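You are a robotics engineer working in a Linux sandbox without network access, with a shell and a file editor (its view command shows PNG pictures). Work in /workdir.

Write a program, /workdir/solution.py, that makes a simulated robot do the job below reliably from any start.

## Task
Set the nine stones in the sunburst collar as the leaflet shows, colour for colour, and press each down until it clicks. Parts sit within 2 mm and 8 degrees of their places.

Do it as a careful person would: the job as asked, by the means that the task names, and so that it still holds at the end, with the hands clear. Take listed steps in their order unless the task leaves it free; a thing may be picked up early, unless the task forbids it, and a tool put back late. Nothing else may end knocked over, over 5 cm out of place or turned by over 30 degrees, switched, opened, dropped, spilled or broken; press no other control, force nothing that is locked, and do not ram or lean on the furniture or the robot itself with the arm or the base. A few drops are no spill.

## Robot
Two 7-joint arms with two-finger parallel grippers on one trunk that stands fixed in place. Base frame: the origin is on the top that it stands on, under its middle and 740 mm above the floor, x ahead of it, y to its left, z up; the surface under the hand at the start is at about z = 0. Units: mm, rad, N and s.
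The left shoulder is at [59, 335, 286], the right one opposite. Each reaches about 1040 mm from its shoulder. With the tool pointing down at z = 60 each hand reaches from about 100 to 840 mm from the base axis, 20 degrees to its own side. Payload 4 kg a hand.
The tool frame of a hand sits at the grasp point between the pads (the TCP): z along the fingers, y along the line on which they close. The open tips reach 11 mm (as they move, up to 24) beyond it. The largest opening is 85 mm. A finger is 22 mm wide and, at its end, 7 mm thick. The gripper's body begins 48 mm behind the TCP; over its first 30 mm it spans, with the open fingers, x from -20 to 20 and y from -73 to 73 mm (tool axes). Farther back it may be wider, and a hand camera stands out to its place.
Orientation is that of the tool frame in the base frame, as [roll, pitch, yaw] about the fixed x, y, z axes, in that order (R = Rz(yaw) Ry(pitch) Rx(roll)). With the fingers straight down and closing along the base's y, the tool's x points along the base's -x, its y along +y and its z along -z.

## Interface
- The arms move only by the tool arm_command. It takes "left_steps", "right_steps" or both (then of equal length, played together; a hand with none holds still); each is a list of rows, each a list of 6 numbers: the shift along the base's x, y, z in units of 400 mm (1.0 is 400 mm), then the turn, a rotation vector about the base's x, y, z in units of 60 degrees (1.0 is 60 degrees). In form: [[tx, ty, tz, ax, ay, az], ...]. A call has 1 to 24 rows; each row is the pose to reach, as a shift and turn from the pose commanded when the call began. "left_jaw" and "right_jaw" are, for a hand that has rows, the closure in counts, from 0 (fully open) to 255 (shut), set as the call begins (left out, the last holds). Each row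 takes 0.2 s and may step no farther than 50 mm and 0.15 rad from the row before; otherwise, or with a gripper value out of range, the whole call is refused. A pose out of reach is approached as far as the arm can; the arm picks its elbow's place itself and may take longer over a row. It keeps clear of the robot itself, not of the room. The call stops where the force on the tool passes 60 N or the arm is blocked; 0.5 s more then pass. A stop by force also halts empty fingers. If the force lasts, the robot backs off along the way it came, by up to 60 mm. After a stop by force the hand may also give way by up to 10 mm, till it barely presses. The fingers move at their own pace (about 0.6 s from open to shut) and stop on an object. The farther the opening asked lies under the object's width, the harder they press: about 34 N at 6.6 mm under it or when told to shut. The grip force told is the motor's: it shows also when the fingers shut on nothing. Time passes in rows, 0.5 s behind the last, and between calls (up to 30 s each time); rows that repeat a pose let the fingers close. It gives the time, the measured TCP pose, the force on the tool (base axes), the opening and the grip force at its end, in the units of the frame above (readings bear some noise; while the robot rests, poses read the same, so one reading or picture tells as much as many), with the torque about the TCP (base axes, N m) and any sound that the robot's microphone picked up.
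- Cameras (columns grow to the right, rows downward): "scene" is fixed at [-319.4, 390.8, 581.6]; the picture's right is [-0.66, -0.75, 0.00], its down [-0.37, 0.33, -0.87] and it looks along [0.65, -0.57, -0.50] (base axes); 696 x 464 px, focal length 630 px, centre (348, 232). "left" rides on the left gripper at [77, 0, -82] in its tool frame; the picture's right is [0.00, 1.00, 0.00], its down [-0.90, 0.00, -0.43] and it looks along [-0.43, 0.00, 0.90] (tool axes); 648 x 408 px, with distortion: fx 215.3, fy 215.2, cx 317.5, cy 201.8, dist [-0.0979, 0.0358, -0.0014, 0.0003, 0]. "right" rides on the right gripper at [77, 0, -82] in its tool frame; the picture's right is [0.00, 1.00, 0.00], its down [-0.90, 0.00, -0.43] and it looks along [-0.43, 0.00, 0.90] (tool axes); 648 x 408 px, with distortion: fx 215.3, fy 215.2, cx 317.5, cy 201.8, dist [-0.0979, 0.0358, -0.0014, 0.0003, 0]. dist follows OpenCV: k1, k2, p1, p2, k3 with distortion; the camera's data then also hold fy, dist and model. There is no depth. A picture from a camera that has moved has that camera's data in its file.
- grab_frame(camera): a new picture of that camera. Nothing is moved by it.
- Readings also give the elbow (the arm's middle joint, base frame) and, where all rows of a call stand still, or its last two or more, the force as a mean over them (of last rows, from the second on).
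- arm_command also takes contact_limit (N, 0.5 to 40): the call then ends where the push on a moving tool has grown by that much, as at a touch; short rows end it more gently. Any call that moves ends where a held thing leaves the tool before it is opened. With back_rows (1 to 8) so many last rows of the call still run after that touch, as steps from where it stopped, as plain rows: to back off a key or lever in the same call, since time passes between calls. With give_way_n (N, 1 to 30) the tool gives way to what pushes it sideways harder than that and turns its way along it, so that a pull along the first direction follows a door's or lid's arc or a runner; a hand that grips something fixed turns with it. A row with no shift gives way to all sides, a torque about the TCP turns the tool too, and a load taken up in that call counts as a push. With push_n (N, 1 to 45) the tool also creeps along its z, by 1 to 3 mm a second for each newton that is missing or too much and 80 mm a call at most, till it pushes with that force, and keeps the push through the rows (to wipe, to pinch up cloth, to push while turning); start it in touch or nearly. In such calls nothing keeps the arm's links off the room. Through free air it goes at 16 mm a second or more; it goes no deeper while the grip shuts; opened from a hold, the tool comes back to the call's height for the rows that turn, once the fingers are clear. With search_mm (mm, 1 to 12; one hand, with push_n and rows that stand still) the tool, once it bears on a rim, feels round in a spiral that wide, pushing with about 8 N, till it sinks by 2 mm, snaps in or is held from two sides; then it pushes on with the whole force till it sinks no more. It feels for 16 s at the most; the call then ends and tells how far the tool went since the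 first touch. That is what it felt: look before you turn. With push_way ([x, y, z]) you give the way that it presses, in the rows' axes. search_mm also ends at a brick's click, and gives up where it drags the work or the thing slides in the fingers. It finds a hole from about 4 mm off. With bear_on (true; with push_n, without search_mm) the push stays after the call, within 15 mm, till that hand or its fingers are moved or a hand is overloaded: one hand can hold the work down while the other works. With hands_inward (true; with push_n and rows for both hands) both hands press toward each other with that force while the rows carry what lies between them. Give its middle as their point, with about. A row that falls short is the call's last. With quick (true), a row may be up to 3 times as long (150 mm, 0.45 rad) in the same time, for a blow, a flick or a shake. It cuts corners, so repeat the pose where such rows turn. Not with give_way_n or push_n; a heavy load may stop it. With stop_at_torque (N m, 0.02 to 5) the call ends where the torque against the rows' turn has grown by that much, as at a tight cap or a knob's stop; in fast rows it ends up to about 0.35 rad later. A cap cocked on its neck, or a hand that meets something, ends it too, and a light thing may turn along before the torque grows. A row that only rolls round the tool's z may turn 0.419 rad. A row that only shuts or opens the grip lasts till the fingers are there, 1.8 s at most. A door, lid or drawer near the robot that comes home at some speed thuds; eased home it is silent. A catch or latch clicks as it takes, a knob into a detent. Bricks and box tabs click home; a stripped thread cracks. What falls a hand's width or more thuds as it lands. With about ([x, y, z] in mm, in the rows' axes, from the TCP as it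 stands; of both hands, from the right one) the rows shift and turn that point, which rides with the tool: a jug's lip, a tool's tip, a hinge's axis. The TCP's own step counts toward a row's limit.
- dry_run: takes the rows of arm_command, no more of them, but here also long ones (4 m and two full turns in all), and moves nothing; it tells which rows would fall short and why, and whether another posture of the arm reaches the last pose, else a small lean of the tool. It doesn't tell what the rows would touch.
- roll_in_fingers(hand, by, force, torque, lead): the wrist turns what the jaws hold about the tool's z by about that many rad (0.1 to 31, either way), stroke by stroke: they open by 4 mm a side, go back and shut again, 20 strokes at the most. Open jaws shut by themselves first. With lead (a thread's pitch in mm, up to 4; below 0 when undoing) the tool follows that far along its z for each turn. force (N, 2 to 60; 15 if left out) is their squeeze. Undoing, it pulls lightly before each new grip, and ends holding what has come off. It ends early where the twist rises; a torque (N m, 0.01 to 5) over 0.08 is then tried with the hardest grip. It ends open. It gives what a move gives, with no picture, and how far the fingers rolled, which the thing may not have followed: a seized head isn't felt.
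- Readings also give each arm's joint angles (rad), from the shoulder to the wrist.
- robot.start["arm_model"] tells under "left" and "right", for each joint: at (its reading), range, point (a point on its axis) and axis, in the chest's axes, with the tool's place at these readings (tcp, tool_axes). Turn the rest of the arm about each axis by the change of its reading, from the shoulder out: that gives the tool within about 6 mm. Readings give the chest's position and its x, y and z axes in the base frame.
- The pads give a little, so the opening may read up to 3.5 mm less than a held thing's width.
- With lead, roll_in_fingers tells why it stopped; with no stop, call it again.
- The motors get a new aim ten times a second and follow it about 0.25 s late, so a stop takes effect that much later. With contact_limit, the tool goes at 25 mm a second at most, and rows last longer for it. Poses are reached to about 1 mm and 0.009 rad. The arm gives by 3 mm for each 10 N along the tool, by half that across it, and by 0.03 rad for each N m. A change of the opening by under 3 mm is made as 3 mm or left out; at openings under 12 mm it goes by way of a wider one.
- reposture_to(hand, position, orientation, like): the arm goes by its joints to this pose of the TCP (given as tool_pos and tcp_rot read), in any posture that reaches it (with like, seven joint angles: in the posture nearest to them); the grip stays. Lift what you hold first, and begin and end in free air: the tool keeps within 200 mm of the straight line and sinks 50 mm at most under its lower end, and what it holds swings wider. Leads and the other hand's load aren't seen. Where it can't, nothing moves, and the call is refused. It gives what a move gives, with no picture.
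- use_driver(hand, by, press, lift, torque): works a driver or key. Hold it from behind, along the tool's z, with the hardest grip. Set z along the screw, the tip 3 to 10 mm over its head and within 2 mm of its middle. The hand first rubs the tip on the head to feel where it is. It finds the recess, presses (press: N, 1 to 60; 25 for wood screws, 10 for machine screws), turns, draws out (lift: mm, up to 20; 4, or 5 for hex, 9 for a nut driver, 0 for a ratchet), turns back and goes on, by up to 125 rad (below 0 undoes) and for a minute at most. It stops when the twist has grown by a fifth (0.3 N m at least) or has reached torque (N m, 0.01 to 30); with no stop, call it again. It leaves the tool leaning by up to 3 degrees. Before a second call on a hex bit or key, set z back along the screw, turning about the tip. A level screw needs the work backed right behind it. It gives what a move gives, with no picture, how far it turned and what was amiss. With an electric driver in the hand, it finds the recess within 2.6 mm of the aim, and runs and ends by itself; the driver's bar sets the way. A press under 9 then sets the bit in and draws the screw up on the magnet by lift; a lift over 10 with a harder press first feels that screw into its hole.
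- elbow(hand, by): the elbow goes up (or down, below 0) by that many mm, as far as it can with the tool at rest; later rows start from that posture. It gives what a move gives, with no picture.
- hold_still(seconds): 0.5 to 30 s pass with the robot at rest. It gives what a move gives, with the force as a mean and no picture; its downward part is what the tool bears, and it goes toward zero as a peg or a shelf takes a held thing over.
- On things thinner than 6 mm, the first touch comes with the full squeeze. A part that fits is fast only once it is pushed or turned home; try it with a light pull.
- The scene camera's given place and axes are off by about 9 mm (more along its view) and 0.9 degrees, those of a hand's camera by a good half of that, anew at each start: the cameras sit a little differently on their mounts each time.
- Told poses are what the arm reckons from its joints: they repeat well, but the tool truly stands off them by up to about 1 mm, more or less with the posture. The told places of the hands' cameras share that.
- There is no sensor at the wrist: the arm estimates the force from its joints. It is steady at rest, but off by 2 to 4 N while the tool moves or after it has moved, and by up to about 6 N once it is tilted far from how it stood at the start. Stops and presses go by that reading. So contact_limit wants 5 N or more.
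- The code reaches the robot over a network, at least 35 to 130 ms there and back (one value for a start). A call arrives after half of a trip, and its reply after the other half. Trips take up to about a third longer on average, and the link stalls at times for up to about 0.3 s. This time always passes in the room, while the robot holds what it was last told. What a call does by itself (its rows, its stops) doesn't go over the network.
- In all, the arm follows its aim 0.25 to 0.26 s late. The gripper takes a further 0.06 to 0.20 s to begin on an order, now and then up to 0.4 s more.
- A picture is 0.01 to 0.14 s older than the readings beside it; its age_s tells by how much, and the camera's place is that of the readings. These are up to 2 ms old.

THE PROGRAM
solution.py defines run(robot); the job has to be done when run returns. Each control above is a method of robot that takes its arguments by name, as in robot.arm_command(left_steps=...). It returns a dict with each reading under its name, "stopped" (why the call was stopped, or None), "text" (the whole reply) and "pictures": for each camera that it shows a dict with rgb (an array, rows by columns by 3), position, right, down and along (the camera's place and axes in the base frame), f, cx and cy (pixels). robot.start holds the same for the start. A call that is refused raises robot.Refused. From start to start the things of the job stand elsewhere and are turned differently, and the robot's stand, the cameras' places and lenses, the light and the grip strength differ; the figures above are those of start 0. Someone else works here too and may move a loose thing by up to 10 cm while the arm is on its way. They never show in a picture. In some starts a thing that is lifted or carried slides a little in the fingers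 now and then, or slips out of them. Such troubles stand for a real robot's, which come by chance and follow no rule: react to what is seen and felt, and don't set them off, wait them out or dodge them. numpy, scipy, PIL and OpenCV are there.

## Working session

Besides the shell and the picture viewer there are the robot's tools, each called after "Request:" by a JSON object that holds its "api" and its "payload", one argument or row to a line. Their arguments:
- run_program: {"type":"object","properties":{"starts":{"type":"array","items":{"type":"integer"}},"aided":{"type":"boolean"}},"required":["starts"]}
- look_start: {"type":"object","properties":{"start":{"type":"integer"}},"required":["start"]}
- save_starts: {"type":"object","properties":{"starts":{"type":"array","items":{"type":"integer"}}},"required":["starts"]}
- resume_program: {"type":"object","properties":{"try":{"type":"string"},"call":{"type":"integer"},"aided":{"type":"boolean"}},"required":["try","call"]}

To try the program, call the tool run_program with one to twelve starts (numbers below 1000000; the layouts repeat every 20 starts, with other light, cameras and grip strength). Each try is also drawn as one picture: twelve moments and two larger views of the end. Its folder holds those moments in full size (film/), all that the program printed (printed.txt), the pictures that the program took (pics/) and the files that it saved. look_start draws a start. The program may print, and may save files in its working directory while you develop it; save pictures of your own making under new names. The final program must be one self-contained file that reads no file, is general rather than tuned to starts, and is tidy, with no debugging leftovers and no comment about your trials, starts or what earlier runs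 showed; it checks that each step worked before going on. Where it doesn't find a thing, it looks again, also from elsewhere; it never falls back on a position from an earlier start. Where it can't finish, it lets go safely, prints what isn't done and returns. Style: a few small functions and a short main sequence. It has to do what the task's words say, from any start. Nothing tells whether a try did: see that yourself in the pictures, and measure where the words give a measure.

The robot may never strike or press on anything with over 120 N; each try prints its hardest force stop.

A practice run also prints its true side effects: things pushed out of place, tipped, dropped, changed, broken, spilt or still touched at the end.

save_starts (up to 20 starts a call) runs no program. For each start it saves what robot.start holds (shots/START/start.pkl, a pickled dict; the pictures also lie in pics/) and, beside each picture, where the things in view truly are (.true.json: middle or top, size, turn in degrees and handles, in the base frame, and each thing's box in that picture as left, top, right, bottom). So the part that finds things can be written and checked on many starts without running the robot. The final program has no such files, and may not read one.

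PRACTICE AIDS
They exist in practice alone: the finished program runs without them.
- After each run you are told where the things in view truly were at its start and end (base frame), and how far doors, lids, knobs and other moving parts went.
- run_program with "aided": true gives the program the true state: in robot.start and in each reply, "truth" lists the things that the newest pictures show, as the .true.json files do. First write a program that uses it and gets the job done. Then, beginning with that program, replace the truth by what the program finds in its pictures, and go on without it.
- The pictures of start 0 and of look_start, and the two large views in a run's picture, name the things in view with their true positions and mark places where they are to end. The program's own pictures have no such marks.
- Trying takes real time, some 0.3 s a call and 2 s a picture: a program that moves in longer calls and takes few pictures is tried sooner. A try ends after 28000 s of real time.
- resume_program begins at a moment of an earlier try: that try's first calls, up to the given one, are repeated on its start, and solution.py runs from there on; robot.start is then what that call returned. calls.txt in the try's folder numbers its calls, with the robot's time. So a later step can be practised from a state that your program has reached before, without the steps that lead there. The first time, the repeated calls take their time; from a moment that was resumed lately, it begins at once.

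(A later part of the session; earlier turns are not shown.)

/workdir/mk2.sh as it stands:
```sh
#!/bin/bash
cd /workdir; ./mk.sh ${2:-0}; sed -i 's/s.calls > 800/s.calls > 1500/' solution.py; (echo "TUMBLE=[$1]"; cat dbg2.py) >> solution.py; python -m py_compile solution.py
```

```bash
cd /workdir && sed -n 1,420p prog.py
```

```text
"""Sets the nine stones in the sunburst collar, in the leaflet's order, and presses each home.

Lengths are in mm and angles in degrees. A pose is [x, y, z, yaw] in the base frame.
"""
from collections import namedtuple
from contextlib import suppress
from itertools import cycle

import cv2
import numpy as np
from scipy import ndimage
from scipy.optimize import least_squares, minimize
from scipy.spatial.transform import Rotation

Shape = namedtuple("Shape", "outline symmetry width")
Seat = namedtuple("Seat", "colour x y")
Stone = namedtuple("Stone", "colour pose")
Grip = namedtuple("Grip", "ahead twist height")  # how a stone lies in the fingers

ROUND = Shape([(10.35 * np.cos(a), 10.35 * np.sin(a)) for a in np.radians(range(15, 360, 30))], 30, 20)
SQUARE = Shape([(7, -4.8), (7, 4.8), (4.8, 7), (-4.8, 7), (-7, 4.8), (-7, -4.8), (-4.8, -7), (4.8, -7)], 90, 14)
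DROP = Shape([(11, 0), (1.4, 6.3), (-3.7, 7.85), (-8.7, 5.3), (-11, 0), (-8.7, -5.3), (-3.7, -7.85), (1.4, -6.3)],
             360, 15.7)
THICKNESS, LONGEST = 12, 22  # of all stones; of the longest
SHAPES = {"red": ROUND, "white": SQUARE, "black": SQUARE, "purple": DROP, "teal": DROP}

# The leaflet's steps, with each seat's place in the collar (the hub lies toward +x).
SEATS = [Seat("red", 33.8, 0), Seat("white", -0.2, 0), Seat("black", 15.3, 28.5), Seat("black", 15.3, -28.5),
         Seat("purple", -15.45, 36.75), Seat("purple", -15.45, -36.75),
         Seat("teal", 15.05, 60.25), Seat("teal", -26.85, 0), Seat("teal", 15.05, -60.25)]

BLOCK = np.array([61.7, 87.3])  # half sides of the blue block that holds the collar
CORNERS = [[1, -1], [1, 1], [-1, 1], [-1, -1]]
HUB, RECESS = np.array([33.8, 0, 0]), 80.4  # middle and radius of the block's recess
TOP, TRAY = 30.0, 4.0  # height of the block and the seats' rims; of a tray's floor
TIP, TRAVEL = 24.0, 78.0  # fingertips beyond the TCP; TCP height that clears all stones
WIDE, OPEN, SHUT = 0, 174, 255  # jaw counts
DOWN = Rotation.from_euler("y", 180, degrees=True)

# Offsets at which a stone is tried on its seat.
SEARCH = [(0, 0), (1.3, 0), (-1.3, 0), (0, 1.3), (0, -1.3), (0, 0), (2.8, 0), (-2.8, 0),
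          (1.6, 1.6), (-1.6, -1.6), (-1.6, 1.6), (1.6, -1.6)]
LOOKOUTS = [(80, 180), (120, 195), (20, 250), (40, 90)]  # ahead of the block and across it
TRIES = 10  # of each step


class Setback(Exception):
    """A step didn't work."""


# ---------------------------------------------------------------- geometry

def turn(yaw):
    c, s = np.cos(np.radians(yaw)), np.sin(np.radians(yaw))
    return np.array([[c, -s, 0], [s, c, 0], [0, 0, 1]])


def place(points, pose):
    """Points given in a pose's own frame, in the base frame."""
    return np.asarray(points, float) @ turn(pose[3]).T + pose[:3]


def wrap(angle, period):
    return (angle + period / 2) % period - period / 2


def circle(angles):
    """Level unit vectors."""
    return np.c_[np.cos(np.radians(angles)), np.sin(np.radians(angles)), np.zeros(len(angles))]


def along(polygon, step):
    """Evenly spread points on a counter-clockwise polygon, their outward normals and their lengths."""
    polygon = np.asarray(polygon, float)
    sides = np.roll(polygon, -1, axis=0) - polygon
    lengths = np.linalg.norm(sides, axis=1) + 1e-9
    counts = np.ceil(lengths / step).astype(int)
    side = np.repeat(np.arange(len(sides)), counts)
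    share = np.concatenate([(np.arange(n) + 0.5) / n for n in counts])
    normals = sides[side, ::-1] * [1, -1] / lengths[side, None]
    return polygon[side] + sides[side] * share[:, None], normals, (lengths / counts)[side]


def level(points):
    return np.pad(points, ((0, 0), (0, 1)))


def descend(cost, start, stride):
    """The local minimum of a cost over [x, y, yaw] steps, and its value."""
    simplex = start + np.vstack([np.zeros(3), np.diag(stride)])
    result = minimize(cost, start, method="Nelder-Mead",
                      options={"initial_simplex": simplex, "xatol": stride[0] / 10, "fatol": np.inf})
    return result.x, result.fun


# ---------------------------------------------------------------- seeing

class View:
    """A hand camera's picture, balanced so that the table is grey, with the fingers' bulk in it."""

    def __init__(self, picture, grey, mount, fingers):
        self.picture, self.fingers = picture, fingers
        self.rgb = cv2.GaussianBlur((picture["rgb"] * (120 / grey)).astype(np.float32), (0, 0), 0.6)
        self.remount(mount)

    def remount(self, mount):
        """Corrects the told camera by a shift and a rotation vector in its own axes."""
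        told = np.array([self.picture[axis] for axis in ("right", "down", "along")])
        self.eye = self.picture["position"] + mount[:3] @ told
        self.axes = Rotation.from_rotvec(mount[3:]).as_matrix().T @ told

    def project(self, points):
        lens, local = self.picture, (points - self.eye) @ self.axes.T
        x, y = np.moveaxis(local[..., :2] / np.maximum(local[..., 2:], 1), -1, 0)
        k1, k2, p1, p2, k3 = lens["dist"]
        r = np.minimum(x * x + y * y, 6)
        gain = 1 + r * (k1 + r * (k2 + r * k3))
        return np.stack([lens["f"] * (x * gain + 2 * p1 * x * y + p2 * (r + 2 * x * x)) + lens["cx"],
                         lens["fy"] * (y * gain + 2 * p2 * x * y + p1 * (r + 2 * y * y)) + lens["cy"]], -1)

    def sample(self, pixels):
        grid = pixels.reshape(-1, pixels.shape[-2], 2).astype(np.float32)
        return cv2.remap(self.rgb, grid, None, cv2.INTER_LINEAR).reshape(*pixels.shape[:-1], 3)

    def frames(self, pixels):
        return ((pixels > 4) & (pixels < np.array(self.rgb.shape[1::-1]) - 5)).all(-1)

    def shows(self, points):
        """Which points are in the picture and not behind the hand."""
        pixels = self.project(points)
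        hulls = [cv2.convexHull(self.project(finger).astype(np.float32)) for finger in self.fingers]
        return self.frames(pixels) & [all(cv2.pointPolygonTest(hull, tuple(p), False) < 0 for hull in hulls)
                                      for p in pixels]

    def plan(self, middle, half, step):
        """A square of a level plane: its points and their colours."""
        offsets = np.arange(-half, half + 1, step)
        points = np.stack(np.meshgrid(offsets, offsets, [0], indexing="ij"), -1)[:, :, 0] + middle
        return points, self.sample(self.project(points))


def blueness(rgb):
    return (rgb[..., 2] - rgb[..., :2].mean(-1)) / (rgb.mean(-1) + 10)


def find_block(view):
    """The rough pose of the blue block with its half-round recess, or None."""
    points, rgb = view.plan([300, 0, TOP], 360, 3)
    blue = np.clip(blueness(cv2.blur(rgb, (3, 3))), 0, 0.4)
    grid, matches = view.plan([0, 0, 0], 120, 3)[0], []
    for yaw in range(-180, 180, 5):
        local = grid @ turn(yaw)
        recess = (np.linalg.norm(local - HUB, axis=-1) < RECESS) & (local[..., 0] < 45)
        model = (abs(local[..., :2]) < BLOCK).all(-1) & ~recess
        contrast = np.float32(model / model.sum() - ~model / (~model).sum())
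        _, score, _, (col, row) = cv2.minMaxLoc(cv2.matchTemplate(blue, contrast, cv2.TM_CCORR))
        matches.append((score, *points[row + 40, col + 40], yaw))
    score, *pose = max(matches)
    return np.array(pose, float) if score > 0.14 else None


def block_edges(view, pose, reach):
    """Points on the block's edges, the pixels where they are seen and the edges' normals there."""
    points, normals = map(level, along(BLOCK * CORNERS, 4)[:2])
    facing = (((view.eye - pose[:3]) @ turn(pose[3]) - points) * normals).sum(1) > -3
    rough = reach > 3
    if rough:
        points[facing, 2] = -TOP
    else:
        arc = circle(np.arange(98, 263, 3))
        points, normals = np.vstack([points[~facing], HUB + arc * RECESS]), np.vstack([normals[~facing], -arc])
    pixels = view.project(place(points[:, None] + normals[:, None] * np.linspace(-reach, reach, 41)[:, None], pose))
    rgb, each = view.sample(pixels), np.arange(len(points))
    if rough:
        edge = ndimage.gaussian_filter1d(blueness(rgb), 1.5, axis=1, order=1).argmin(1)
        good = (blueness(rgb[each, np.maximum(edge - 4, 0)]) > 0.2) & (rgb[each, np.minimum(edge + 6, 40)].mean(1) > 40)
    else:
        edge = np.linalg.norm(ndimage.gaussian_filter1d(rgb, 2, axis=1, order=1), axis=2).argmax(1)
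        good = blueness(rgb[:, :4].mean(1)) > 0.25
    good &= view.frames(pixels).all(1) & (edge > 1) & (edge < 39)
    tangents = view.project(place(points + np.cross(normals, [0, 0, 1]), pose)) - pixels[:, 20]
    across = tangents[:, ::-1] * [1, -1] / np.linalg.norm(tangents, axis=1)[:, None]
    return points[good], pixels[each, edge][good], across[good]


def calibrate(views, block):
    """The camera's mount and the block's pose that agree with all views, or None."""
    def misfit(x):
        for view, slack in zip(views, x[10:].reshape(-1, 6)):
            view.remount(x[:6] + slack)
        return np.concatenate([((view.project(place(points, x[6:10])) - pixels) * across).sum(1)
                               for view, (points, pixels, across) in zip(views, edges)])

    start = x = np.r_[np.zeros(6), block, np.zeros(6 * len(views))]
    stiffness = np.r_[np.repeat([0.04, 15], 3), 0, 0, 10, 0, np.tile(np.repeat([3.5, 700], 3), len(views))]
    for reach in (22, 12, 5, 2, 1.5):
        edges = [block_edges(view, x[6:10], reach) for view in views]
        x = least_squares(lambda x: np.r_[misfit(x), (x - start) * stiffness], x,
                          loss="soft_l1", f_scale=reach / 5, x_scale="jac", max_nfev=15).x
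        errors = abs(misfit(x))
    return (x[:6], x[6:10]) if len(errors) > 200 and np.median(errors) < 0.45 else None


def fit_collar(view, collar, seats):
    """The collar's pose from the bright rims of its empty seats; it has a little play in the block."""
    rims = []
    for seat in seats:
        points, normals, _ = along(SHAPES[seat.colour].outline, 1)
        rims.append([level(points + normals * out + [seat.x, seat.y]) for out in (1.15, 2.55)])
    rims = np.concatenate(rims, axis=1)
    rims = rims[:, view.shows(place(rims[1], collar))]

    def cost(step):
        inner, outer = view.sample(view.project(place(rims, collar + np.insert(step, 2, 0)))).mean(-1)
        return step @ step / 3 - np.clip((inner - outer) / (inner + outer + 20), -0.1, 0.15).sum()

    start = min((np.array([x, y, 0.0]) for x in range(-2, 3) for y in range(-2, 3)), key=cost)
    trust = len(seats) / (len(SEATS) + 3)
    return collar + trust * np.insert(descend(cost, start, [0.5, 0.5, 0.5])[0], 2, 0)


def fit_stone(view, stone, any_yaw=False):
    """The stone moved onto its outline in the picture, and the contrast along that outline."""
    shape, (x, y, z, yaw) = SHAPES[stone.colour], stone.pose
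    rings = [(1, 8), (0.55, 12)] + [(1, 0)] * (stone.colour != "white")  # white's wall looks like the tray
    body = np.array([(u * size, v * size, height) for size, height in rings for u, v in shape.outline])
    tone = np.eye(3) if stone.colour in ("white", "black") else 2 * np.eye(3) - 0.5  # plays shadows down
    own = np.median(view.sample(view.project(place(body[body[:, 2] > 0] * [0.7, 0.7, 1], stone.pose))), axis=0)

    def cost(guess, gap):
        hull = cv2.convexHull(view.project(place(body, np.insert(guess, 2, z))).astype(np.float32))[:, 0]
        points, normals, lengths = along(hull, 0.7)
        outer, inner = np.linalg.norm((view.sample(points + gap * np.array([normals, -normals])) - own) @ tone, axis=-1)
        return -np.average(np.clip(outer - inner, -10, 60), weights=lengths)

    yaws = np.arange(0, shape.symmetry, min(shape.symmetry / 2, 30)) if any_yaw else [yaw]
    fits = [descend(lambda g: cost(g, 2) + np.hypot(g[0] - x, g[1] - y) ** 2 / 6, np.array([x, y, a]), [2, 2, 10])
            for a in yaws]
    (x, y, yaw), value = descend(lambda g: cost(g, 0.8), min(fits, key=lambda fit: fit[1])[0], [0.5, 0.5, 2.5])
    return Stone(stone.colour, np.array([x, y, z, wrap(yaw, shape.symmetry)])), -value


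def disc(outer, inner=-1):
    """A kernel that averages over a disc or a ring."""
    radius = np.hypot(*np.mgrid[-outer:outer + 1, -outer:outer + 1])
    inside = (radius <= outer) & (radius > inner)
    return np.float32(inside / inside.sum())


def stands_out(view, colour, point):
    """Whether a blob lies in plain view on even ground that isn't a bluish bead tray."""
    core, ring = (point + radius * circle(np.arange(0, 360, 6)) for radius in (5, 19))
    if not view.shows(core).all() or view.shows(ring).mean() < 0.5:
        return False
    shade = np.percentile(view.sample(view.project(core)).mean(-1), 30)  # beside any glint
    ring = view.sample(view.project(ring[view.shows(ring)]))
    dark, bright = np.percentile(ring.mean(-1), [30, 80])
    contrast = {"white": shade > 1.05 * bright, "black": shade < 0.6 * dark}
    return bright < 1.5 * dark and np.percentile(blueness(ring), 70) < 0.045 and contrast.get(colour, True)


def find_stones(view, middle, half, block):
    """The loose stones around a place, spares included, with rough positions."""
    points, rgb = view.plan([*middle[:2], TRAY + 6], half, 1)
    light = rgb.mean(-1) / (cv2.medianBlur(np.uint8(np.clip(rgb.mean(-1), 0, 255)), 45) + 1.0)
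    pale = np.ptp(rgb, axis=-1) < 0.2 * rgb.mean(-1) + 12
    r, g, b = np.moveaxis(rgb + 5, -1, 0)
    masks = {"red": r > 1.7 * np.maximum(g, b), "purple": (b > 1.35 * g) & (r > 1.1 * g),
             "teal": (np.minimum(g, b) > 1.3 * r) & (b > 0.8 * g), "spare": g > 1.45 * b,
             "black": pale & (light < 0.6), "white": pale & (light > 1.12)}
    stones = []
    for colour, mask in masks.items():
        score = cv2.filter2D(np.float32(mask), -1, disc(7)) - cv2.filter2D(np.float32(mask), -1, disc(19, 15))
        blobs, count = ndimage.label(score > 0.4)
        for index in range(1, count + 1):
            point = np.average(points[blobs == index], axis=0, weights=score[blobs == index] - 0.39)
            local = (point - block[:3]) @ turn(block[3])
            on_block = (abs(local[:2]) < BLOCK).all() or (abs(local[:2]) < [BLOCK[0] + 25, 14]).all()
            known = any(np.linalg.norm((stone.pose[:3] - point)[:2]) < 13 for stone in stones)
            nearby = point[0] < block[0] + 170 and np.linalg.norm(local[:2]) < 350
            if nearby and not (on_block or known) and stands_out(view, colour, point):
                stones.append(Stone(colour, np.array([*point[:2], TRAY, 0])))
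    return stones


def find_stray(view, bare, collar, colour, filled):
    """A stone that lies where the bare block showed none, other than in the filled seats; or None."""
    points, now = view.plan(collar[:3] + [0, 0, 7], 95, 1)
    free = np.float32((abs((points - collar[:3]) @ turn(collar[3]))[..., :2] < BLOCK - 2).all(-1))
    for seat in filled:
        outline = place(level(np.array(SHAPES[seat.colour].outline) * 1.3 + [seat.x, seat.y]), collar)
        cv2.fillConvexPoly(free, np.int32((outline - points[0, 0])[:, 1::-1].round()), 0)
    score = np.inf
    for play in [np.zeros(3), *1.2 * circle(range(0, 360, 60))]:
        before = bare.sample(bare.project(points + play))
        change = cv2.filter2D((now - before * np.median(now / (before + 1))) * free[..., None], -1, disc(6))
        score = np.minimum(score, abs(change.mean(-1)) + 1.5 * np.ptp(change, axis=-1))
    if score.max() < 45:
        return None
    blobs, _ = ndimage.label(score > 0.8 * score.max())
    x, y, _ = points[blobs == blobs.flat[score.argmax()]].mean(0)
    return fit_stone(view, Stone(colour, np.array([x, y, TOP - 2, 0])), True)[0]


# ---------------------------------------------------------------- moving

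def opening(width):
    """The jaw count that leaves room on both sides of a width."""
    return max(SHUT - 3 * (width + 7), WIDE)


def attitude(yaw, pitch=0):
    return Rotation.from_euler("ZY", [yaw, pitch], degrees=True) * DOWN


class Hand:
    """One arm. Rows count from the commanded pose, so that pose is tracked as the aim."""

    def __init__(self, robot, name):
        self.robot, self.name, self.side = robot, name, 1 if name == "left" else -1
        self.read(robot.start)
        self.aim, self.aim_turn = self.position, self.rotation
        self.mount, self.grey = np.zeros(6), None
        self.block = self.collar = self.bare = self.touch_level = None
        self.grip = self.source = None  # how the stone in work is held, and where it came from
        self.spot, self.blocked = None, []  # the place that its first stone leaves free; grips that failed
        self.stones, self.lookouts = [], cycle(LOOKOUTS)
        self.clicked = self.inverted = False  # what pressing the stone in work has shown

    def call(self, control, **arguments):
        reply = getattr(self.robot, control)(**arguments)
        self.clicked |= "snap" in str(reply.get("heard"))
        return reply

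    def read(self, reply):
        self.position = np.array(reply[self.name + "_tool_pos"], float)
        self.rotation = Rotation.from_euler("xyz", reply[self.name + "_tcp_rot"])
        self.width = reply[self.name + "_gripper_width"]

    def angles(self, rotation):
        """Yaw, within the wrist's range, and pitch."""
        yaw, pitch, _ = (rotation * DOWN.inv()).as_euler("ZYX", degrees=True)
        return np.array([wrap(yaw - 80 * self.side, 360) + 80 * self.side, pitch])

    def move(self, target, yaw=None, pitch=0, jaw=None, step=40, limit=None):
        """Goes straight to a pose. With a force limit, tells whether a touch ended the move."""
        start, origin = self.angles(self.aim_turn), self.aim
        shift, swing = np.asarray(target[:3]) - origin, [start[0] if yaw is None else yaw, pitch] - start
        count = int(max(np.linalg.norm(shift) / step, np.linalg.norm(swing) / 8)) + 1
        if count > 24:
            return (self.move(origin + shift / 2, *(start + swing / 2), jaw, step, limit)
                    or self.move(origin + shift, *(start + swing), jaw, step, limit))
        turns = [attitude(*(start + swing * (i + 1) / count)) for i in range(count)]
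        order = {self.name + "_steps": [[*(shift * (i + 1) / count / 400),
                                         *(row * self.aim_turn.inv()).as_rotvec(degrees=True) / 60]
                                        for i, row in enumerate(turns)]}
        if jaw is not None:
            order[self.name + "_jaw"] = int(jaw)
        if limit:
            order["contact_limit"] = limit
        reply = self.call("arm_command", **order)
        self.read(reply)
        touched = bool(limit) and "as was asked" in str(reply["stopped"])
        done = (self.position - origin) @ shift / (shift @ shift) if touched else 1
        self.aim, self.aim_turn = origin + shift * done, turns[-1]
        if not touched:
            self.settle(reply, 0 if limit else 0.2)
        return touched

    def settle(self, reply, share):
        """Draws the aim toward the measured pose, and all the way where a move ended short."""
        slip, twist = self.position - self.aim, (self.rotation * self.aim_turn.inv()).as_rotvec()
        short = reply["stopped"] or "out of reach" in reply["text"]
        share = 1 if short else share
        self.aim, self.aim_turn = self.aim + slip * share, Rotation.from_rotvec(twist * share) * self.aim_turn
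        if reply["stopped"] or (short and np.linalg.norm(slip) > 15):
            raise Setback(reply["stopped"] or f"the {self.name} arm fell short")

    def to_height(self, z, **how):
        return self.move([*self.aim[:2], z], **how)

    def fingers(self, jaw, pitch=0):
        self.move(self.aim, pitch=pitch, jaw=jaw)

    def tilt(self, pitch):
        """Pitches the level hand about its fingertips."""
        tilted = attitude(self.angles(self.aim_turn)[0], pitch)
        self.move(self.aim - [0, 0, TIP] - tilted.apply([0, 0, TIP]), pitch=pitch)

    def carries(self):
        return self.grip and self.width > 5 and not self.clicked

    def reaches(self, pose):
        """Whether the level hand gets over a pose and down to it."""
        swing = pose[3] - self.angles(self.aim_turn)[0]
        over = np.r_[([*pose[:2], TRAVEL] - self.aim) / 400, 0, 0, swing / 60]
        down = over - [0, 0, (TRAVEL - TIP - pose[2]) / 400, 0, 0, 0]
        rows = np.vstack([np.linspace(over / 12, over, 12), down])
        return "short" not in self.call("dry_run", **{self.name + "_steps": rows.tolist()})["text"]

    def look(self):
        """A new view from the hand's camera."""
        picture = self.call("grab_frame", camera=self.name)["pictures"][self.name]
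        if self.grey is None:
            self.grey = np.median(picture["rgb"][:200].reshape(-1, 3), axis=0)
        half = self.width / 2
        finger = np.array([(13, 0 if self.grip else half - 1.5, 26), (13, half + 9, 26), (20, half + 30, -20),
                           (30, 75, -50), (30, 0, -50)])
        fingers = [self.rotation.apply(finger * [1, side, 1]) + self.position for side in (-1, 1)]
        return View(picture, self.grey, self.mount, fingers)

    def unfold(self):
        """Takes up the resting pose beside the work, in a posture that leaves the wrist room to turn."""
        self.move([330, self.aim[1], 340])
        rest, turned = np.array([260.0, 480 * self.side, 320]), attitude(90 * self.side)
        reply = self.robot.reposture_to(hand=self.name, position=rest.tolist(), like=[-0.63, 0.2, 0, 1.7, 0, 1.2, 2.2],
                                        orientation=turned.as_euler("xyz").tolist())
        self.read(reply)
        self.aim, self.aim_turn = rest, turned
        self.settle(reply, 0.2)
```

```bash
cd /workdir && sed -n 420,900p prog.py
```

```text
        self.settle(reply, 0.2)

    def enter(self):
        """Goes high over the middle of the table."""
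        self.move([330, 0, 300], 0)

    def leave(self):
        self.enter()
        self.move([260, 480 * self.side, 320], 90 * self.side)


# ---------------------------------------------------------------- the steps

def look_down(hand):
    """A picture of the whole block, always from the same pose."""
    hand.move(place([BLOCK[0], 0, 65], hand.block), hand.block[3], jaw=OPEN)
    return hand.look()


def measure_block(hand):
    """Finds the block, calibrates the hand's camera on it and feels the height of its top."""
    for x, y, z in ((300, 0, 180), (330, 60, 220), (260, -60, 220), (300, 0, 260)):
        hand.mount = np.zeros(6)
        hand.move([x, y, z], 0, 20, jaw=WIDE)
        block = find_block(hand.look())
        if block is None:
            continue
        views = []
        for yaw, pitch, height in ((160, 0, 90), (80, 0, 90), (0, 22, 110), (0, 0, 100)):
            hand.move([*block[:2], height], yaw * hand.side, pitch)
            views.append(hand.look())
        fit = calibrate(views, block)
        if fit:
            hand.mount, hand.block = fit
            hand.bare = look_down(hand)
            hand.collar = fit_collar(hand.bare, hand.block, SEATS)
            hand.move(place([BLOCK[0] - 3, 0, TIP + 10], hand.block))
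            touched = hand.to_height(TOP + TIP - 8, step=1, limit=7)
            hand.touch_level = hand.position[2]
            hand.to_height(TRAVEL)
            if touched and abs(hand.touch_level - TOP - TIP) < 5:
                return
    raise Setback("the collar wasn't found")


def survey(hand):
    """Lists the stones on the far side of the block, which this arm reaches best; each time from another place."""
    ahead, aside = next(hand.lookouts)
    with suppress(Setback):  # as far as the arm gets will do
        hand.move(hand.block[:3] + [ahead, -aside * hand.side, 150], 0, 15, jaw=OPEN)
    view = hand.look()
    found = find_stones(view, hand.position - [80, 0, 0], 220, hand.block)
    found.sort(key=lambda stone: -stone.pose[0])  # the first one taken leaves a spot in easy reach
    hand.stones = [fit_stone(view, stone, True)[0] if stone.colour in SHAPES else stone for stone in found]


def plan_grip(hand, stone, obstacles):
    """The reachable yaw that leaves the open fingers the most room, square to the stone if it can be; or None."""
    shape = SHAPES[stone.colour]
    walls = place(level(along((BLOCK - 4) * CORNERS, 8)[0]), hand.block) if stone.pose[2] < TOP / 2 else []
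    near = np.reshape([*obstacles, *walls], (-1, 3)) - stone.pose[:3]

    def cost(yaw):
        x, y, _ = abs(near @ turn(yaw)).T
        overlap = np.min([20 - x, shape.width / 2 + 19 - y, y - 2], axis=0).max(initial=0)
        failures = sum(np.linalg.norm(pose[:2] - stone.pose[:2]) < 10 and abs(wrap(yaw - pose[3], 180)) < 25
                       for pose in hand.blocked)
        return abs(yaw) + 100 * overlap + 400 * failures + (250 if askew(stone, yaw) else 0)

    yaws = stone.pose[3] + np.arange(-360, 361, 30)
    yaws = sorted(yaws[abs(yaws - 80 * hand.side) < 170], key=cost)
    return next((yaw for yaw in yaws if hand.reaches([*stone.pose[:3], yaw])), None)


def askew(stone, yaw):
    """Whether jaws at this yaw would miss the stone's two opposite sides."""
    return abs(wrap(stone.pose[3] - yaw, min(SHAPES[stone.colour].symmetry, 180))) > 15


def approach(hand, stone, yaw):
    """Hovers over the stone until a close look agrees with the hand's pose."""
    with suppress(Setback):
        for leeway in (40, 40, 40, 360):
            last = np.array([*stone.pose[:3], yaw])
            hand.move([*stone.pose[:2], TRAVEL], yaw, jaw=OPEN)
            view = hand.look()
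            stones = find_stones(view, stone.pose, 130, hand.block)
            alike = [other for other in stones if other.colour == stone.colour]
            if not alike:
                break
            nearest = min(alike, key=lambda other: np.linalg.norm((other.pose - last)[:2]))
            stone, contrast = fit_stone(view, nearest, True)
            yaw = plan_grip(hand, stone, [other.pose[:3] for other in stones if other is not nearest])
            if yaw is None:
                break
            if contrast > 10 and np.linalg.norm((stone.pose - last)[:2]) < 6 and abs(yaw - last[3]) < leeway:
                return stone, yaw, view
    hand.blocked.append(last)
    raise Setback(f"the hand doesn't get lined up with the {stone.colour} stone")


def straddle(hand, stone, yaw, width):
    """Lowers the open fingers on both sides of a stone; tells the height of what they touch."""
    hand.move([*stone.pose[:2], TRAVEL], yaw, jaw=opening(width))
    if not hand.to_height(stone.pose[2] + TIP + 16, step=5, limit=12):
        hand.to_height(stone.pose[2] + TIP - 12, step=1.5, limit=7)
    return TOP + hand.position[2] - hand.touch_level


def feel_floor(hand, stone, yaw, width, clearance):
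    """Straddles a stone with the fingertips that high over the floor; tells the floor's height."""
    felt = straddle(hand, stone, yaw, width)
    if felt > TRAY + 5.5:
        raise Setback("something is under the fingers")
    floor = felt if felt < TRAY + 1.5 else TRAY  # else a finger is on the tray's rim
    hand.to_height(hand.touch_level - TOP + max(floor + clearance, felt + 1))
    return floor


def gauge(hand, yaws, width):
    """The widths on which the jaws shut at these yaws; they open for the given width after each."""
    widths = []
    for yaw in yaws:
        hand.move(hand.aim, yaw)
        hand.fingers(SHUT)
        widths.append(hand.width)
        hand.fingers(opening(width))
    return np.array(widths)


def square_up(hand, yaw):
    """Turns the jaws about the twelve-sided stone to where they close farthest, which is on two flats."""
    yaws = yaw + np.array([0, 10, -10])
    narrowest = np.angle(-np.exp(12j * np.radians(yaws)) @ gauge(hand, yaws, ROUND.width), deg=True) / 12
    hand.move(hand.aim, yaw + wrap(narrowest - yaw, ROUND.symmetry))


def holds(hand, colour):
    return abs(hand.width - SHAPES[colour].width) < 1.2


def pick(hand, stone, yaw):
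    """Feels for the floor beside the stone, and grips it just high enough to clear a seat's rim."""
    stone, yaw, view = approach(hand, stone, yaw)
    shape, grasp = SHAPES[stone.colour], np.array([*stone.pose[:3], yaw])
    hand.spot = grasp if hand.spot is None else hand.spot
    hand.blocked.append(grasp)  # until it has worked
    if askew(stone, yaw):
        move_away(hand, stone, yaw)
        raise Setback(f"the {stone.colour} stone isn't where it was seen")
    floor = feel_floor(hand, stone, yaw, shape.width, 4.6)
    bottom = hand.touch_level + floor - TOP
    stone, _ = fit_stone(view, Stone(stone.colour, np.array([*stone.pose[:2], floor, stone.pose[3]])))
    if shape is ROUND:
        square_up(hand, yaw)
    hand.fingers(SHUT)
    if not holds(hand, stone.colour):
        if abs(hand.width - THICKNESS) < 0.8:
            lay_flat(hand, stone.colour)
        let_go(hand)
        raise Setback(f"the {stone.colour} stone isn't between the fingers")
    hand.blocked.pop()
    yaw = hand.angles(hand.rotation)[0]
    hand.source = np.array([*hand.position[:2], floor, yaw])
    hand.grip = Grip(((stone.pose[:3] - hand.position) @ turn(yaw))[0], stone.pose[3] - yaw, hand.position[2] - bottom)
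    hand.to_height(TRAVEL)


def feel_in(hand, seat, empty):
    """Lowers the held stone on its seat, and around it, until it sinks below the rim."""
    grip, yaw = hand.grip, hand.collar[3]
    if SHAPES[seat.colour] is DROP:
        yaw += 180 * hand.side * (abs(wrap(grip.twist, 360)) > 90) - wrap(grip.twist, 180)
    hand.move(place([25, 0, TRAVEL - TOP], [*place([seat.x, seat.y, 0], hand.collar), yaw]), yaw)
    hand.collar = fit_collar(hand.look(), hand.collar, empty)
    middle = place([seat.x, seat.y, 0], hand.collar) - turn(yaw) @ [grip.ahead, 0, 0]
    rim = hand.touch_level + grip.height
    hand.move([*middle[:2], TRAVEL - 6])
    for offset in SEARCH:
        hand.move([*(middle[:2] + offset), rim + 4])
        if holds(hand, seat.colour):
            hand.to_height(rim - 8, step=1, limit=7)
        if not holds(hand, seat.colour):
            raise Setback(f"the {seat.colour} stone has slipped")
        if hand.clicked or hand.position[2] < rim - 2.1:
            return
        rim = max(rim, hand.position[2])  # the stone may have slid down in the fingers
        hand.to_height(rim + 4)
    raise Setback(f"the {seat.colour} stone doesn't find its seat")


def let_go(hand):
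    hand.fingers(opening(hand.width))
    hand.grip = None
    hand.to_height(TRAVEL)


def press_top(hand, seat, limits):
    """Presses with the shut fingertips on a seat; tells how high over the rim they were stopped."""
    for limit in limits:
        hand.move(place([seat.x, seat.y, TRAVEL - TOP], hand.collar), jaw=SHUT)
        hand.to_height(hand.touch_level + 15)
        hand.to_height(hand.touch_level - 15, step=1.5, limit=limit)
        height = hand.position[2] - hand.touch_level
        hand.to_height(TRAVEL)
        if hand.clicked or height < 5:
            break
    return height


def press_home(hand, seat):
    """Presses the stone until it clicks: first in the grip, then with the fingertips."""
    if not hand.clicked:
        hand.to_height(hand.aim[2] - 22, step=1, limit=28)
    let_go(hand)
    if not hand.clicked:
        press_top(hand, seat, [30, 40])
    if not hand.clicked:
        hand.inverted = True
        raise Setback(f"the {seat.colour} stone doesn't click")


def let_down(hand, spot, yaw, pitch=0):
    """Sets the held stone down on a spot; from a tilted hand it settles on its next face."""
    hand.grip, hand.source = Grip(0, 0, 0), spot
    hand.to_height(TRAVEL)
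    hand.move([*spot[:2], TRAVEL], yaw)
    if pitch:
        hand.tilt(pitch)
    hand.to_height(TIP - 8, pitch=pitch, step=2.5, limit=7)
    hand.fingers(opening(hand.width), pitch)
    hand.grip = hand.source = None
    hand.to_height(TRAVEL, pitch=pitch)


def put_back(hand):
    """Sets a held stone down at its source, or else where the hand is, and leaves the hand clear."""
    with suppress(Setback):
        if hand.carries():
            let_down(hand, hand.source, hand.source[3])
    with suppress(Setback):
        if hand.carries():
            hand.to_height(TIP - 8, step=2.5, limit=8)
    if hand.grip:
        let_go(hand)
    hand.to_height(max(hand.aim[2], TRAVEL))


def lay_flat(hand, colour):
    """Lays the held stone on a free spot and rolls it till it isn't on its side, and over if it was inverted."""
    stone, yaws = Stone(colour, hand.spot), np.array([-10, 80]) * hand.side
    for pitch in (0, 55, 55, 55, 55):
        let_down(hand, stone.pose, yaws[1], pitch)
        feel_floor(hand, stone, yaws[0], LONGEST + 8, 5.5)
        widths = gauge(hand, yaws, LONGEST + 4)
        on_side = (abs(widths - THICKNESS) < 1).any()
        if widths.min() < 5 or not (on_side or hand.inverted):
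            break
        hand.inverted &= not on_side
        hand.move(hand.aim, yaws[widths.argmax()])
        hand.tilt(-20)
        hand.fingers(SHUT, -20)
    let_go(hand)
    hand.stones.insert(0, stone)
    hand.blocked.clear()
    raise Setback(f"the {colour} stone had to be laid down again")


def move_away(hand, stone, yaw):
    """Takes a stone that lies badly by any two sides, and lays it out to be picked anew."""
    if straddle(hand, stone, yaw, 20) > stone.pose[2] + 10:
        raise Setback("something is under the fingers")
    lowest = hand.touch_level + stone.pose[2] - TOP + 3.5  # any lower, the fingers could take a seat's rim
    hand.to_height(max(hand.position[2] + 1, lowest))
    hand.fingers(SHUT)
    if hand.width > 5:
        lay_flat(hand, stone.colour)
    let_go(hand)


def account_for(hand, seat, filled):
    """After a setback, clears the block of a stone left on it; tells whether that stone is home after all."""
    middle = place([seat.x, seat.y, 0], hand.collar)
    stray = find_stray(look_down(hand), hand.bare, hand.collar, seat.colour, filled)
    if not hand.clicked and (stray is None or np.linalg.norm((stray.pose[:3] - middle)[:2]) < 2):
        if press_top(hand, seat, [7, 30]) > 5:
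            stray = stray or Stone(seat.colour, np.r_[middle, hand.collar[3]])
    if stray and not hand.clicked:
        yaw = plan_grip(hand, stray, [place([other.x, other.y, 0], hand.collar) for other in filled])
        if yaw is None:
            raise Setback(f"the {seat.colour} stone lies out of reach")
        hand.blocked.append(np.array([*stray.pose[:3], yaw]))
        move_away(hand, stray, yaw)
    return hand.clicked


class Bench:
    """Both hands, of which one works at a time, and the seats that are still empty."""

    def __init__(self, robot):
        self.hands, self.active = [Hand(robot, "left"), Hand(robot, "right")], None
        self.empty, self.troubles = list(SEATS), (Setback, robot.Refused)

    def use(self, hand):
        """Brings a hand over the work, once the other is out of its way."""
        if hand is not self.active:
            if self.active:
                self.active.leave()
            self.active = hand
            hand.enter()
        return hand

    def prepare(self, hand):
        measure_block(self.use(hand))
        survey(hand)

    def find(self, colour):
        """A stone of this colour and the hand that saw it; looks again, from several places, if none is known."""
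        hands = sorted(self.hands, key=lambda hand: hand is not self.active)
        for looker in [None] + [hand for hand in hands for _ in LOOKOUTS]:
            if looker:
                survey(self.use(looker))
            for hand in hands:
                for index, stone in enumerate(hand.stones):
                    if stone.colour == colour:
                        return hand, hand.stones.pop(index)
        raise Setback(f"no {colour} stone was found")

    def fetch(self, colour):
        """Picks up a stone of this colour with a hand that reaches it."""
        finder, stone = self.find(colour)
        for hand in sorted(self.hands, key=lambda hand: hand is not finder):
            yaw = plan_grip(self.use(hand), stone, [other.pose[:3] for other in finder.stones])
            if yaw is not None:
                return pick(hand, stone, yaw)
        raise Setback(f"the {colour} stone is out of reach")

    def fill(self, seat):
        """Sets one stone. If the last try already lifted one, that stone is accounted for first."""
        filled = [other for other in SEATS if other not in self.empty]
        if self.active.source is None or not account_for(self.active, seat, filled):
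            self.active.source, self.active.clicked, self.active.inverted = None, False, False
            self.fetch(seat.colour)
            feel_in(self.active, seat, self.empty)
            press_home(self.active, seat)
        self.active.source, self.active.clicked = None, False
        self.empty.remove(seat)

    def attempt(self, step, subject):
        """Tries a step until it works, and frees the working hand after each setback."""
        for _ in range(TRIES):
            try:
                step(subject)
                return True
            except self.troubles as setback:
                print("Setback:", setback)
                if self.active:
                    with suppress(*self.troubles):
                        put_back(self.active)
        return False


def run(robot):
    bench = Bench(robot)
    steps = [(step, hand) for step in (Hand.unfold, bench.prepare) for hand in bench.hands]
    for step, subject in steps + [(bench.fill, seat) for seat in SEATS]:
        if not bench.attempt(step, subject):
            break
    if bench.active:
        bench.attempt(Hand.enter, bench.active)
    for seat in bench.empty:
        print(f"Not done: the {seat.colour} stone at ({seat.x}, {seat.y}) of the collar.")
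```

```bash
cd /workdir && cat mk.sh; cat dbg.py; cat dbg2.py; cat su.py; cat ends.py; cat t22.py; python ends.py 025
```

```text
#!/bin/bash
cd /workdir; (cat prog.py; echo; echo "DROPS=${1:-0}; TRACED='find_block calibrate fit_collar survey approach pick feel_in press_home put_back fit_stone find_stray move_away straddle press_top account_for'.split()"; cat dbg.py) > solution.py; python -c "import ast;ast.parse(open('solution.py').read())"


# ======== development harness (not part of the final program)
import pickle, builtins, traceback, time
_LOG = open('log.txt', 'w'); _REC = []; _ST = {'last': None}
def log(*a): builtins.print(*a, file=_LOG, flush=True)
def print(*a): log('PRINT', *a)
def _fmt(x):
    if isinstance(x, Hand): return x.name
    if isinstance(x, View): return 'view%d' % x.picture['n']
    if isinstance(x, (tuple, list)): return '(' + ' '.join(_fmt(v) for v in x[:9]) + ')'
    if isinstance(x, np.ndarray): return '[' + ' '.join('%.2f' % v if abs(v) > .05 else '%.3f' % v for v in x.ravel()[:8]) + ']'
    if isinstance(x, float): return '%.2f' % x
    return str(x)
def _trace(name):
    f = globals()[name]
    def g(*a, **k):
        try: r = f(*a, **k)
        except Setback as e:
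            log('#', name, 'SETBACK', e); raise
        if name == 'survey': r = a[0].stones
        if name == 'pick': r = (a[0].source, *a[0].grip)
        log('#', name, _fmt(a)[:110], '->', _fmt(r)); _REC.append((name, [x for x in a if not isinstance(x, (Hand, View, list))], list(r) if name=='survey' else r if name not in ('approach',) else r[:2]))
        return r
    globals()[name] = g
for _n in TRACED: _trace(_n)
class _Robot:
    def __init__(s, robot): s.r = robot; s.start = robot.start; s.Refused = robot.Refused; s.n = 0; s.calls = 0
    def __getattr__(s, name):
        def call(**k):
            if s.calls > 800: raise SystemExit('cap')
            r = getattr(s.r, name)(**k); s.calls += 1
            if name == 'grab_frame':
                p = r['pictures'][k['camera']]; p['n'] = s.n; s.n += 1
                h = _ST['hands'][k['camera']]
                _REC.append(('pic', k['camera'], p, r.get('truth'), _ST['last'], h.mount, h.grey)); log(s.calls, 'pic', p['n'])
            elif name == 'dry_run':
                if 'short' in r['text']: log(s.calls, 'dry', r['text'][:150])
            else:
                h = k.get('hand') or ('left' if 'left_steps' in k else 'right'); _ST['last'] = {a: b for a, b in r.items() if a != 'pictures'}
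                R = Rotation.from_euler('xyz', r[h + '_tcp_rot']) * DOWN.inv()
                ex = [l[:230] if 'as was asked' not in l else 'TOUCH ' + l[11:18] for l in r['text'].split('\n') if not l.startswith(('t:', 'left_', 'right_', 'chest', 'truth')) and 'joints allow' not in l]
                log(s.calls, h[0], 't', r['t'], r[h + '_tool_pos'], 'yaw %.1f' % R.as_euler('ZYX', degrees=True)[0], 'w', r[h + '_gripper_width'], r[h + '_grip_force'], 'F', r[h + '_contact_force'], k.get('contact_limit', ''), k.get(h + '_jaw', ''), *ex)
                _REC.append(('move', h, k.get('contact_limit'), _ST['last']))
            return r
        return call
_init = Hand.__init__
def _init2(s, robot, name):
    _init(s, robot, name); _ST.setdefault('hands', {})[name] = s
Hand.__init__ = _init2
_run = run
def run(robot):
    try: _run(_Robot(robot))
    except SystemExit: builtins.print('CAP')
    except BaseException:
        log(traceback.format_exc()); raise
    finally: pickle.dump(_plain(_REC), open('rec.pkl', 'wb'))
def _plain(x):
    if isinstance(x, (tuple, list)): return [_plain(v) for v in x]
    return None if isinstance(x, (Hand, View)) else x

if DROPS:
    _feel = feel_in; _rng = np.random.default_rng(); _n = {}; _which = [SEATS[i] for i in _rng.choice(9, DROPS, replace=False)]
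    def feel_in(hand, seat, empty):
        _n[seat] = _n.get(seat, 0) + 1
        if _n[seat] == 1 and seat in _which:
            goal = place([seat.x + 25, seat.y, TRAVEL - TOP], hand.collar); here = hand.aim.copy()
            if _rng.random() < .35:
                hand.move(goal - [25, 0, 0] + [*_rng.normal(0, 2.5, 2), -_rng.uniform(0, 12)], 0); hand.fingers(SHUT - 3 * (hand.width + 3))
            else:
                hand.move(here + (goal - here) * _rng.uniform(.15, .75), 0); hand.move(goal, jaw=SHUT - 3 * (hand.width + 3))
            hand.fingers(SHUT); log('FORCED DROP')
        return _feel(hand, seat, empty)

# ---- tumble test
def _near(ts, p):
    ts = [t for t in (ts or []) if 'stone' in t['name'] and 'tray' not in t['name']]
    return min(ts, key=lambda t: np.linalg.norm(np.array(t['centre'][:2]) - p[:2])) if ts else None
_ap = approach
def approach(hand, stone, yaw):
    r = _ap(hand, stone, yaw)
    t = _near([x for x in _REC if x[0] == 'pic'][-1][3], r[0].pose)
    if t: log('TRUE', stone.colour, t['centre'], 'tilt', t['tilt'], 'yaw', t['yaw'], 'err', (r[0].pose[:2] - t['centre'][:2]).round(1))
    return r
_ld = let_down
def let_down(hand, spot, yaw, pitch=0):
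    _ld(hand, spot, yaw, pitch)
    t = _near(hand.call('grab_frame', camera=hand.name).get('truth'), spot)
    if t: log('LAID', pitch, t['centre'], 'tilt', t['tilt'], 'off', ((np.array(t['centre']) - spot[:3]) @ turn(yaw))[:2].round().astype(int))
for _n in ('gauge', 'lay_flat'): _trace(_n)
if TUMBLE:
    _feel = feel_in; _rng = np.random.default_rng(); _n = {}
    def feel_in(hand, seat, empty):
        _n[seat] = _n.get(seat, 0) + 1
        if _n[seat] == 1 and SEATS.index(seat) in TUMBLE:
            spot = hand.source.copy(); st = Stone(seat.colour, spot); yaws = np.array([-20, 70]) * hand.side
            if SHAPES[seat.colour] is DROP:
                _ld(hand, spot, yaws[0], 0); feel_floor(hand, st, yaws[1], 26, 4); hand.fingers(SHUT); hand.to_height(TRAVEL)
            p = _rng.uniform(62, 70); y = 80 * hand.side
            hand.move([*spot[:2], 100], y, p)
            hand.move([*(spot[:2] - attitude(y, p).apply([0, 0, 24])[:2]), 100], y, p); hand.to_height(_rng.uniform(34, 48), pitch=p, step=4, limit=8)
            hand.move(hand.aim, pitch=p, jaw=opening(hand.width)); hand.grip = None; hand.to_height(100, pitch=p)
            hand.to_height(TRAVEL); log('FORCED DROP'); hand.source = spot; raise Setback('forced')
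        return _feel(hand, seat, empty)
import sys,glob,re
for d in sorted(glob.glob(f'runs/{sys.argv[1]}_start*'),key=lambda s:int(s.split('start')[1])):
    if len(sys.argv)>2 and d.split('start')[1] not in sys.argv[2:]: continue
    line='== '+d+'\n '; nd=0
    for l in open(d+'/log.txt'):
        l=l.strip()
        if l.startswith('TRUE'): m=re.search(r'TRUE (\w+) .*tilt (\S+)',l); line+=f' {m[1]}{m[2]}'
        elif l.startswith('LAID'): m=re.search(r'LAID (\d+) .*tilt (\S+) off \[\s*(\S+)\s+(\S+)\]',l); line+=f' {">" if m[1]!="0" else "_"}{m[2]}@{m[3]},{m[4]}'
        elif l.startswith('# gauge') and l.count(' ')<11 and 'SETB' not in l and len(l.split('->')[1].split())==2: line+=' ('+'/'.join('%.1f'%float(x) for x in l.split('->')[1].strip(' []').split())+')'
        elif l.startswith('# press_home') and 'SETBACK' not in l: line+=' SET\n '
        elif l.startswith('FORCED'): line+=' DROP'
        elif l.startswith('PRINT Not done'): nd+=1
        elif l.startswith(('PRINT','Traceback')) and 'forced' not in l: line+=' ['+re.sub(r'Setback: |the \w+ stone |stopped in row ','',l[6:])[:50]+']'
    print(re.sub(r'SET\n  (\w+0 SET\n  )+','SET+\n  ',line),'NOT DONE %d'%nd if nd else 'all done')
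import cv2,glob,sys,numpy as np
from ana import runs
rows=[];row=[]
for d in sorted(glob.glob(f'runs/{sys.argv[1]}_start*'),key=lambda s:int(s.split('start')[1])):
    im=cv2.imread(sorted(glob.glob(d+'/film/*.png'))[-1]); f=im.astype(float)
    m=((f[...,0]>1.35*f[...,2])&(f[...,0]>1.25*f[...,1])&(f[...,0]>40)).astype(np.uint8); m[:im.shape[0]//4]=0
    m=cv2.morphologyEx(m,cv2.MORPH_CLOSE,np.ones((15,15)))
    n,l,st,c=cv2.connectedComponentsWithStats(m); k=1+st[1:,4].argmax(); x,y=st[k,0]+st[k,2]//2,st[k,1]+st[k,3]//2
    t=cv2.resize(im[y-42:y+38,x-53:x+53],(318,240),interpolation=cv2.INTER_CUBIC); cv2.putText(t,d.split('start')[1],(4,16),0,.55,(0,255,255),1); row.append(t)
    if len(row)==4: rows.append(np.hstack(row)); row=[]
if row: rows.append(np.hstack(row+[row[0]*0]*(4-len(row))))
cv2.imwrite('v/ends.png',np.vstack(rows)); print(im.shape)
from off import *
import sys
for run in sorted(glob.glob(f'runs/{sys.argv[1]}_start*')):
    R=rec(run.split('/')[1]); last={}; out=[]
    for e in R:
        if e[0]!='pic' or not e[3]: continue
        for t in e[3]:
            if t['name']=='stone tray':
                k=t['centre'][1]>0; c=np.r_[t['centre'][:2],t['yaw']]
                if k in last and abs(c-last[k]).max()>2.5: out.append(f"pic{e[2]['n']}:{(c-last[k]).astype(int)}")
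                last[k]=c
    print(run,*out)
(400, 640, 3)
```

View /workdir/v/ends.png

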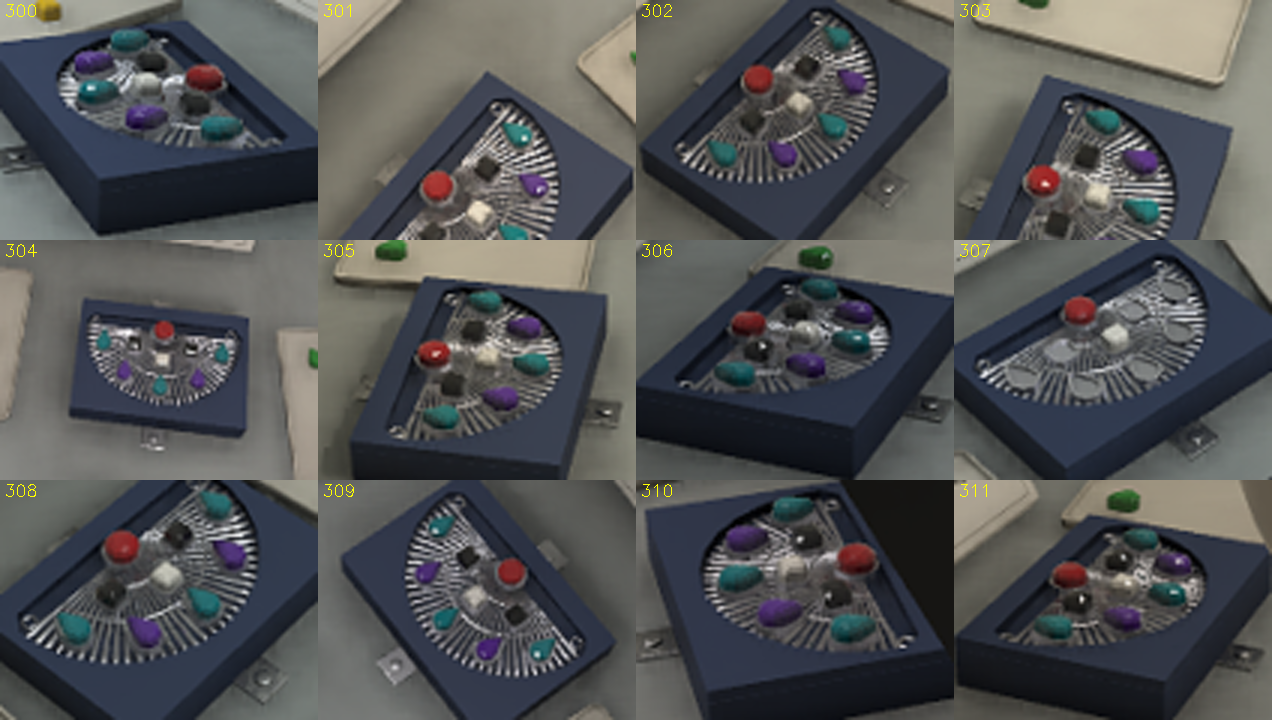

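```bash
cd /workdir && ./mk2.sh "" 3 && tail -3 solution.py && grep -n "^DROPS\|^TUMBLE" solution.py
```

```text
            hand.move(hand.aim, pitch=p, jaw=opening(hand.width)); hand.grip = None; hand.to_height(100, pitch=p)
            hand.to_height(TRAVEL); log('FORCED DROP'); hand.source = spot; raise Setback('forced')
        return _feel(hand, seat, empty)
793:DROPS=3; TRACED='find_block calibrate fit_collar survey approach pick feel_in press_home put_back fit_stone find_stray move_away straddle press_top account_for'.split()
867:TUMBLE=[]
```

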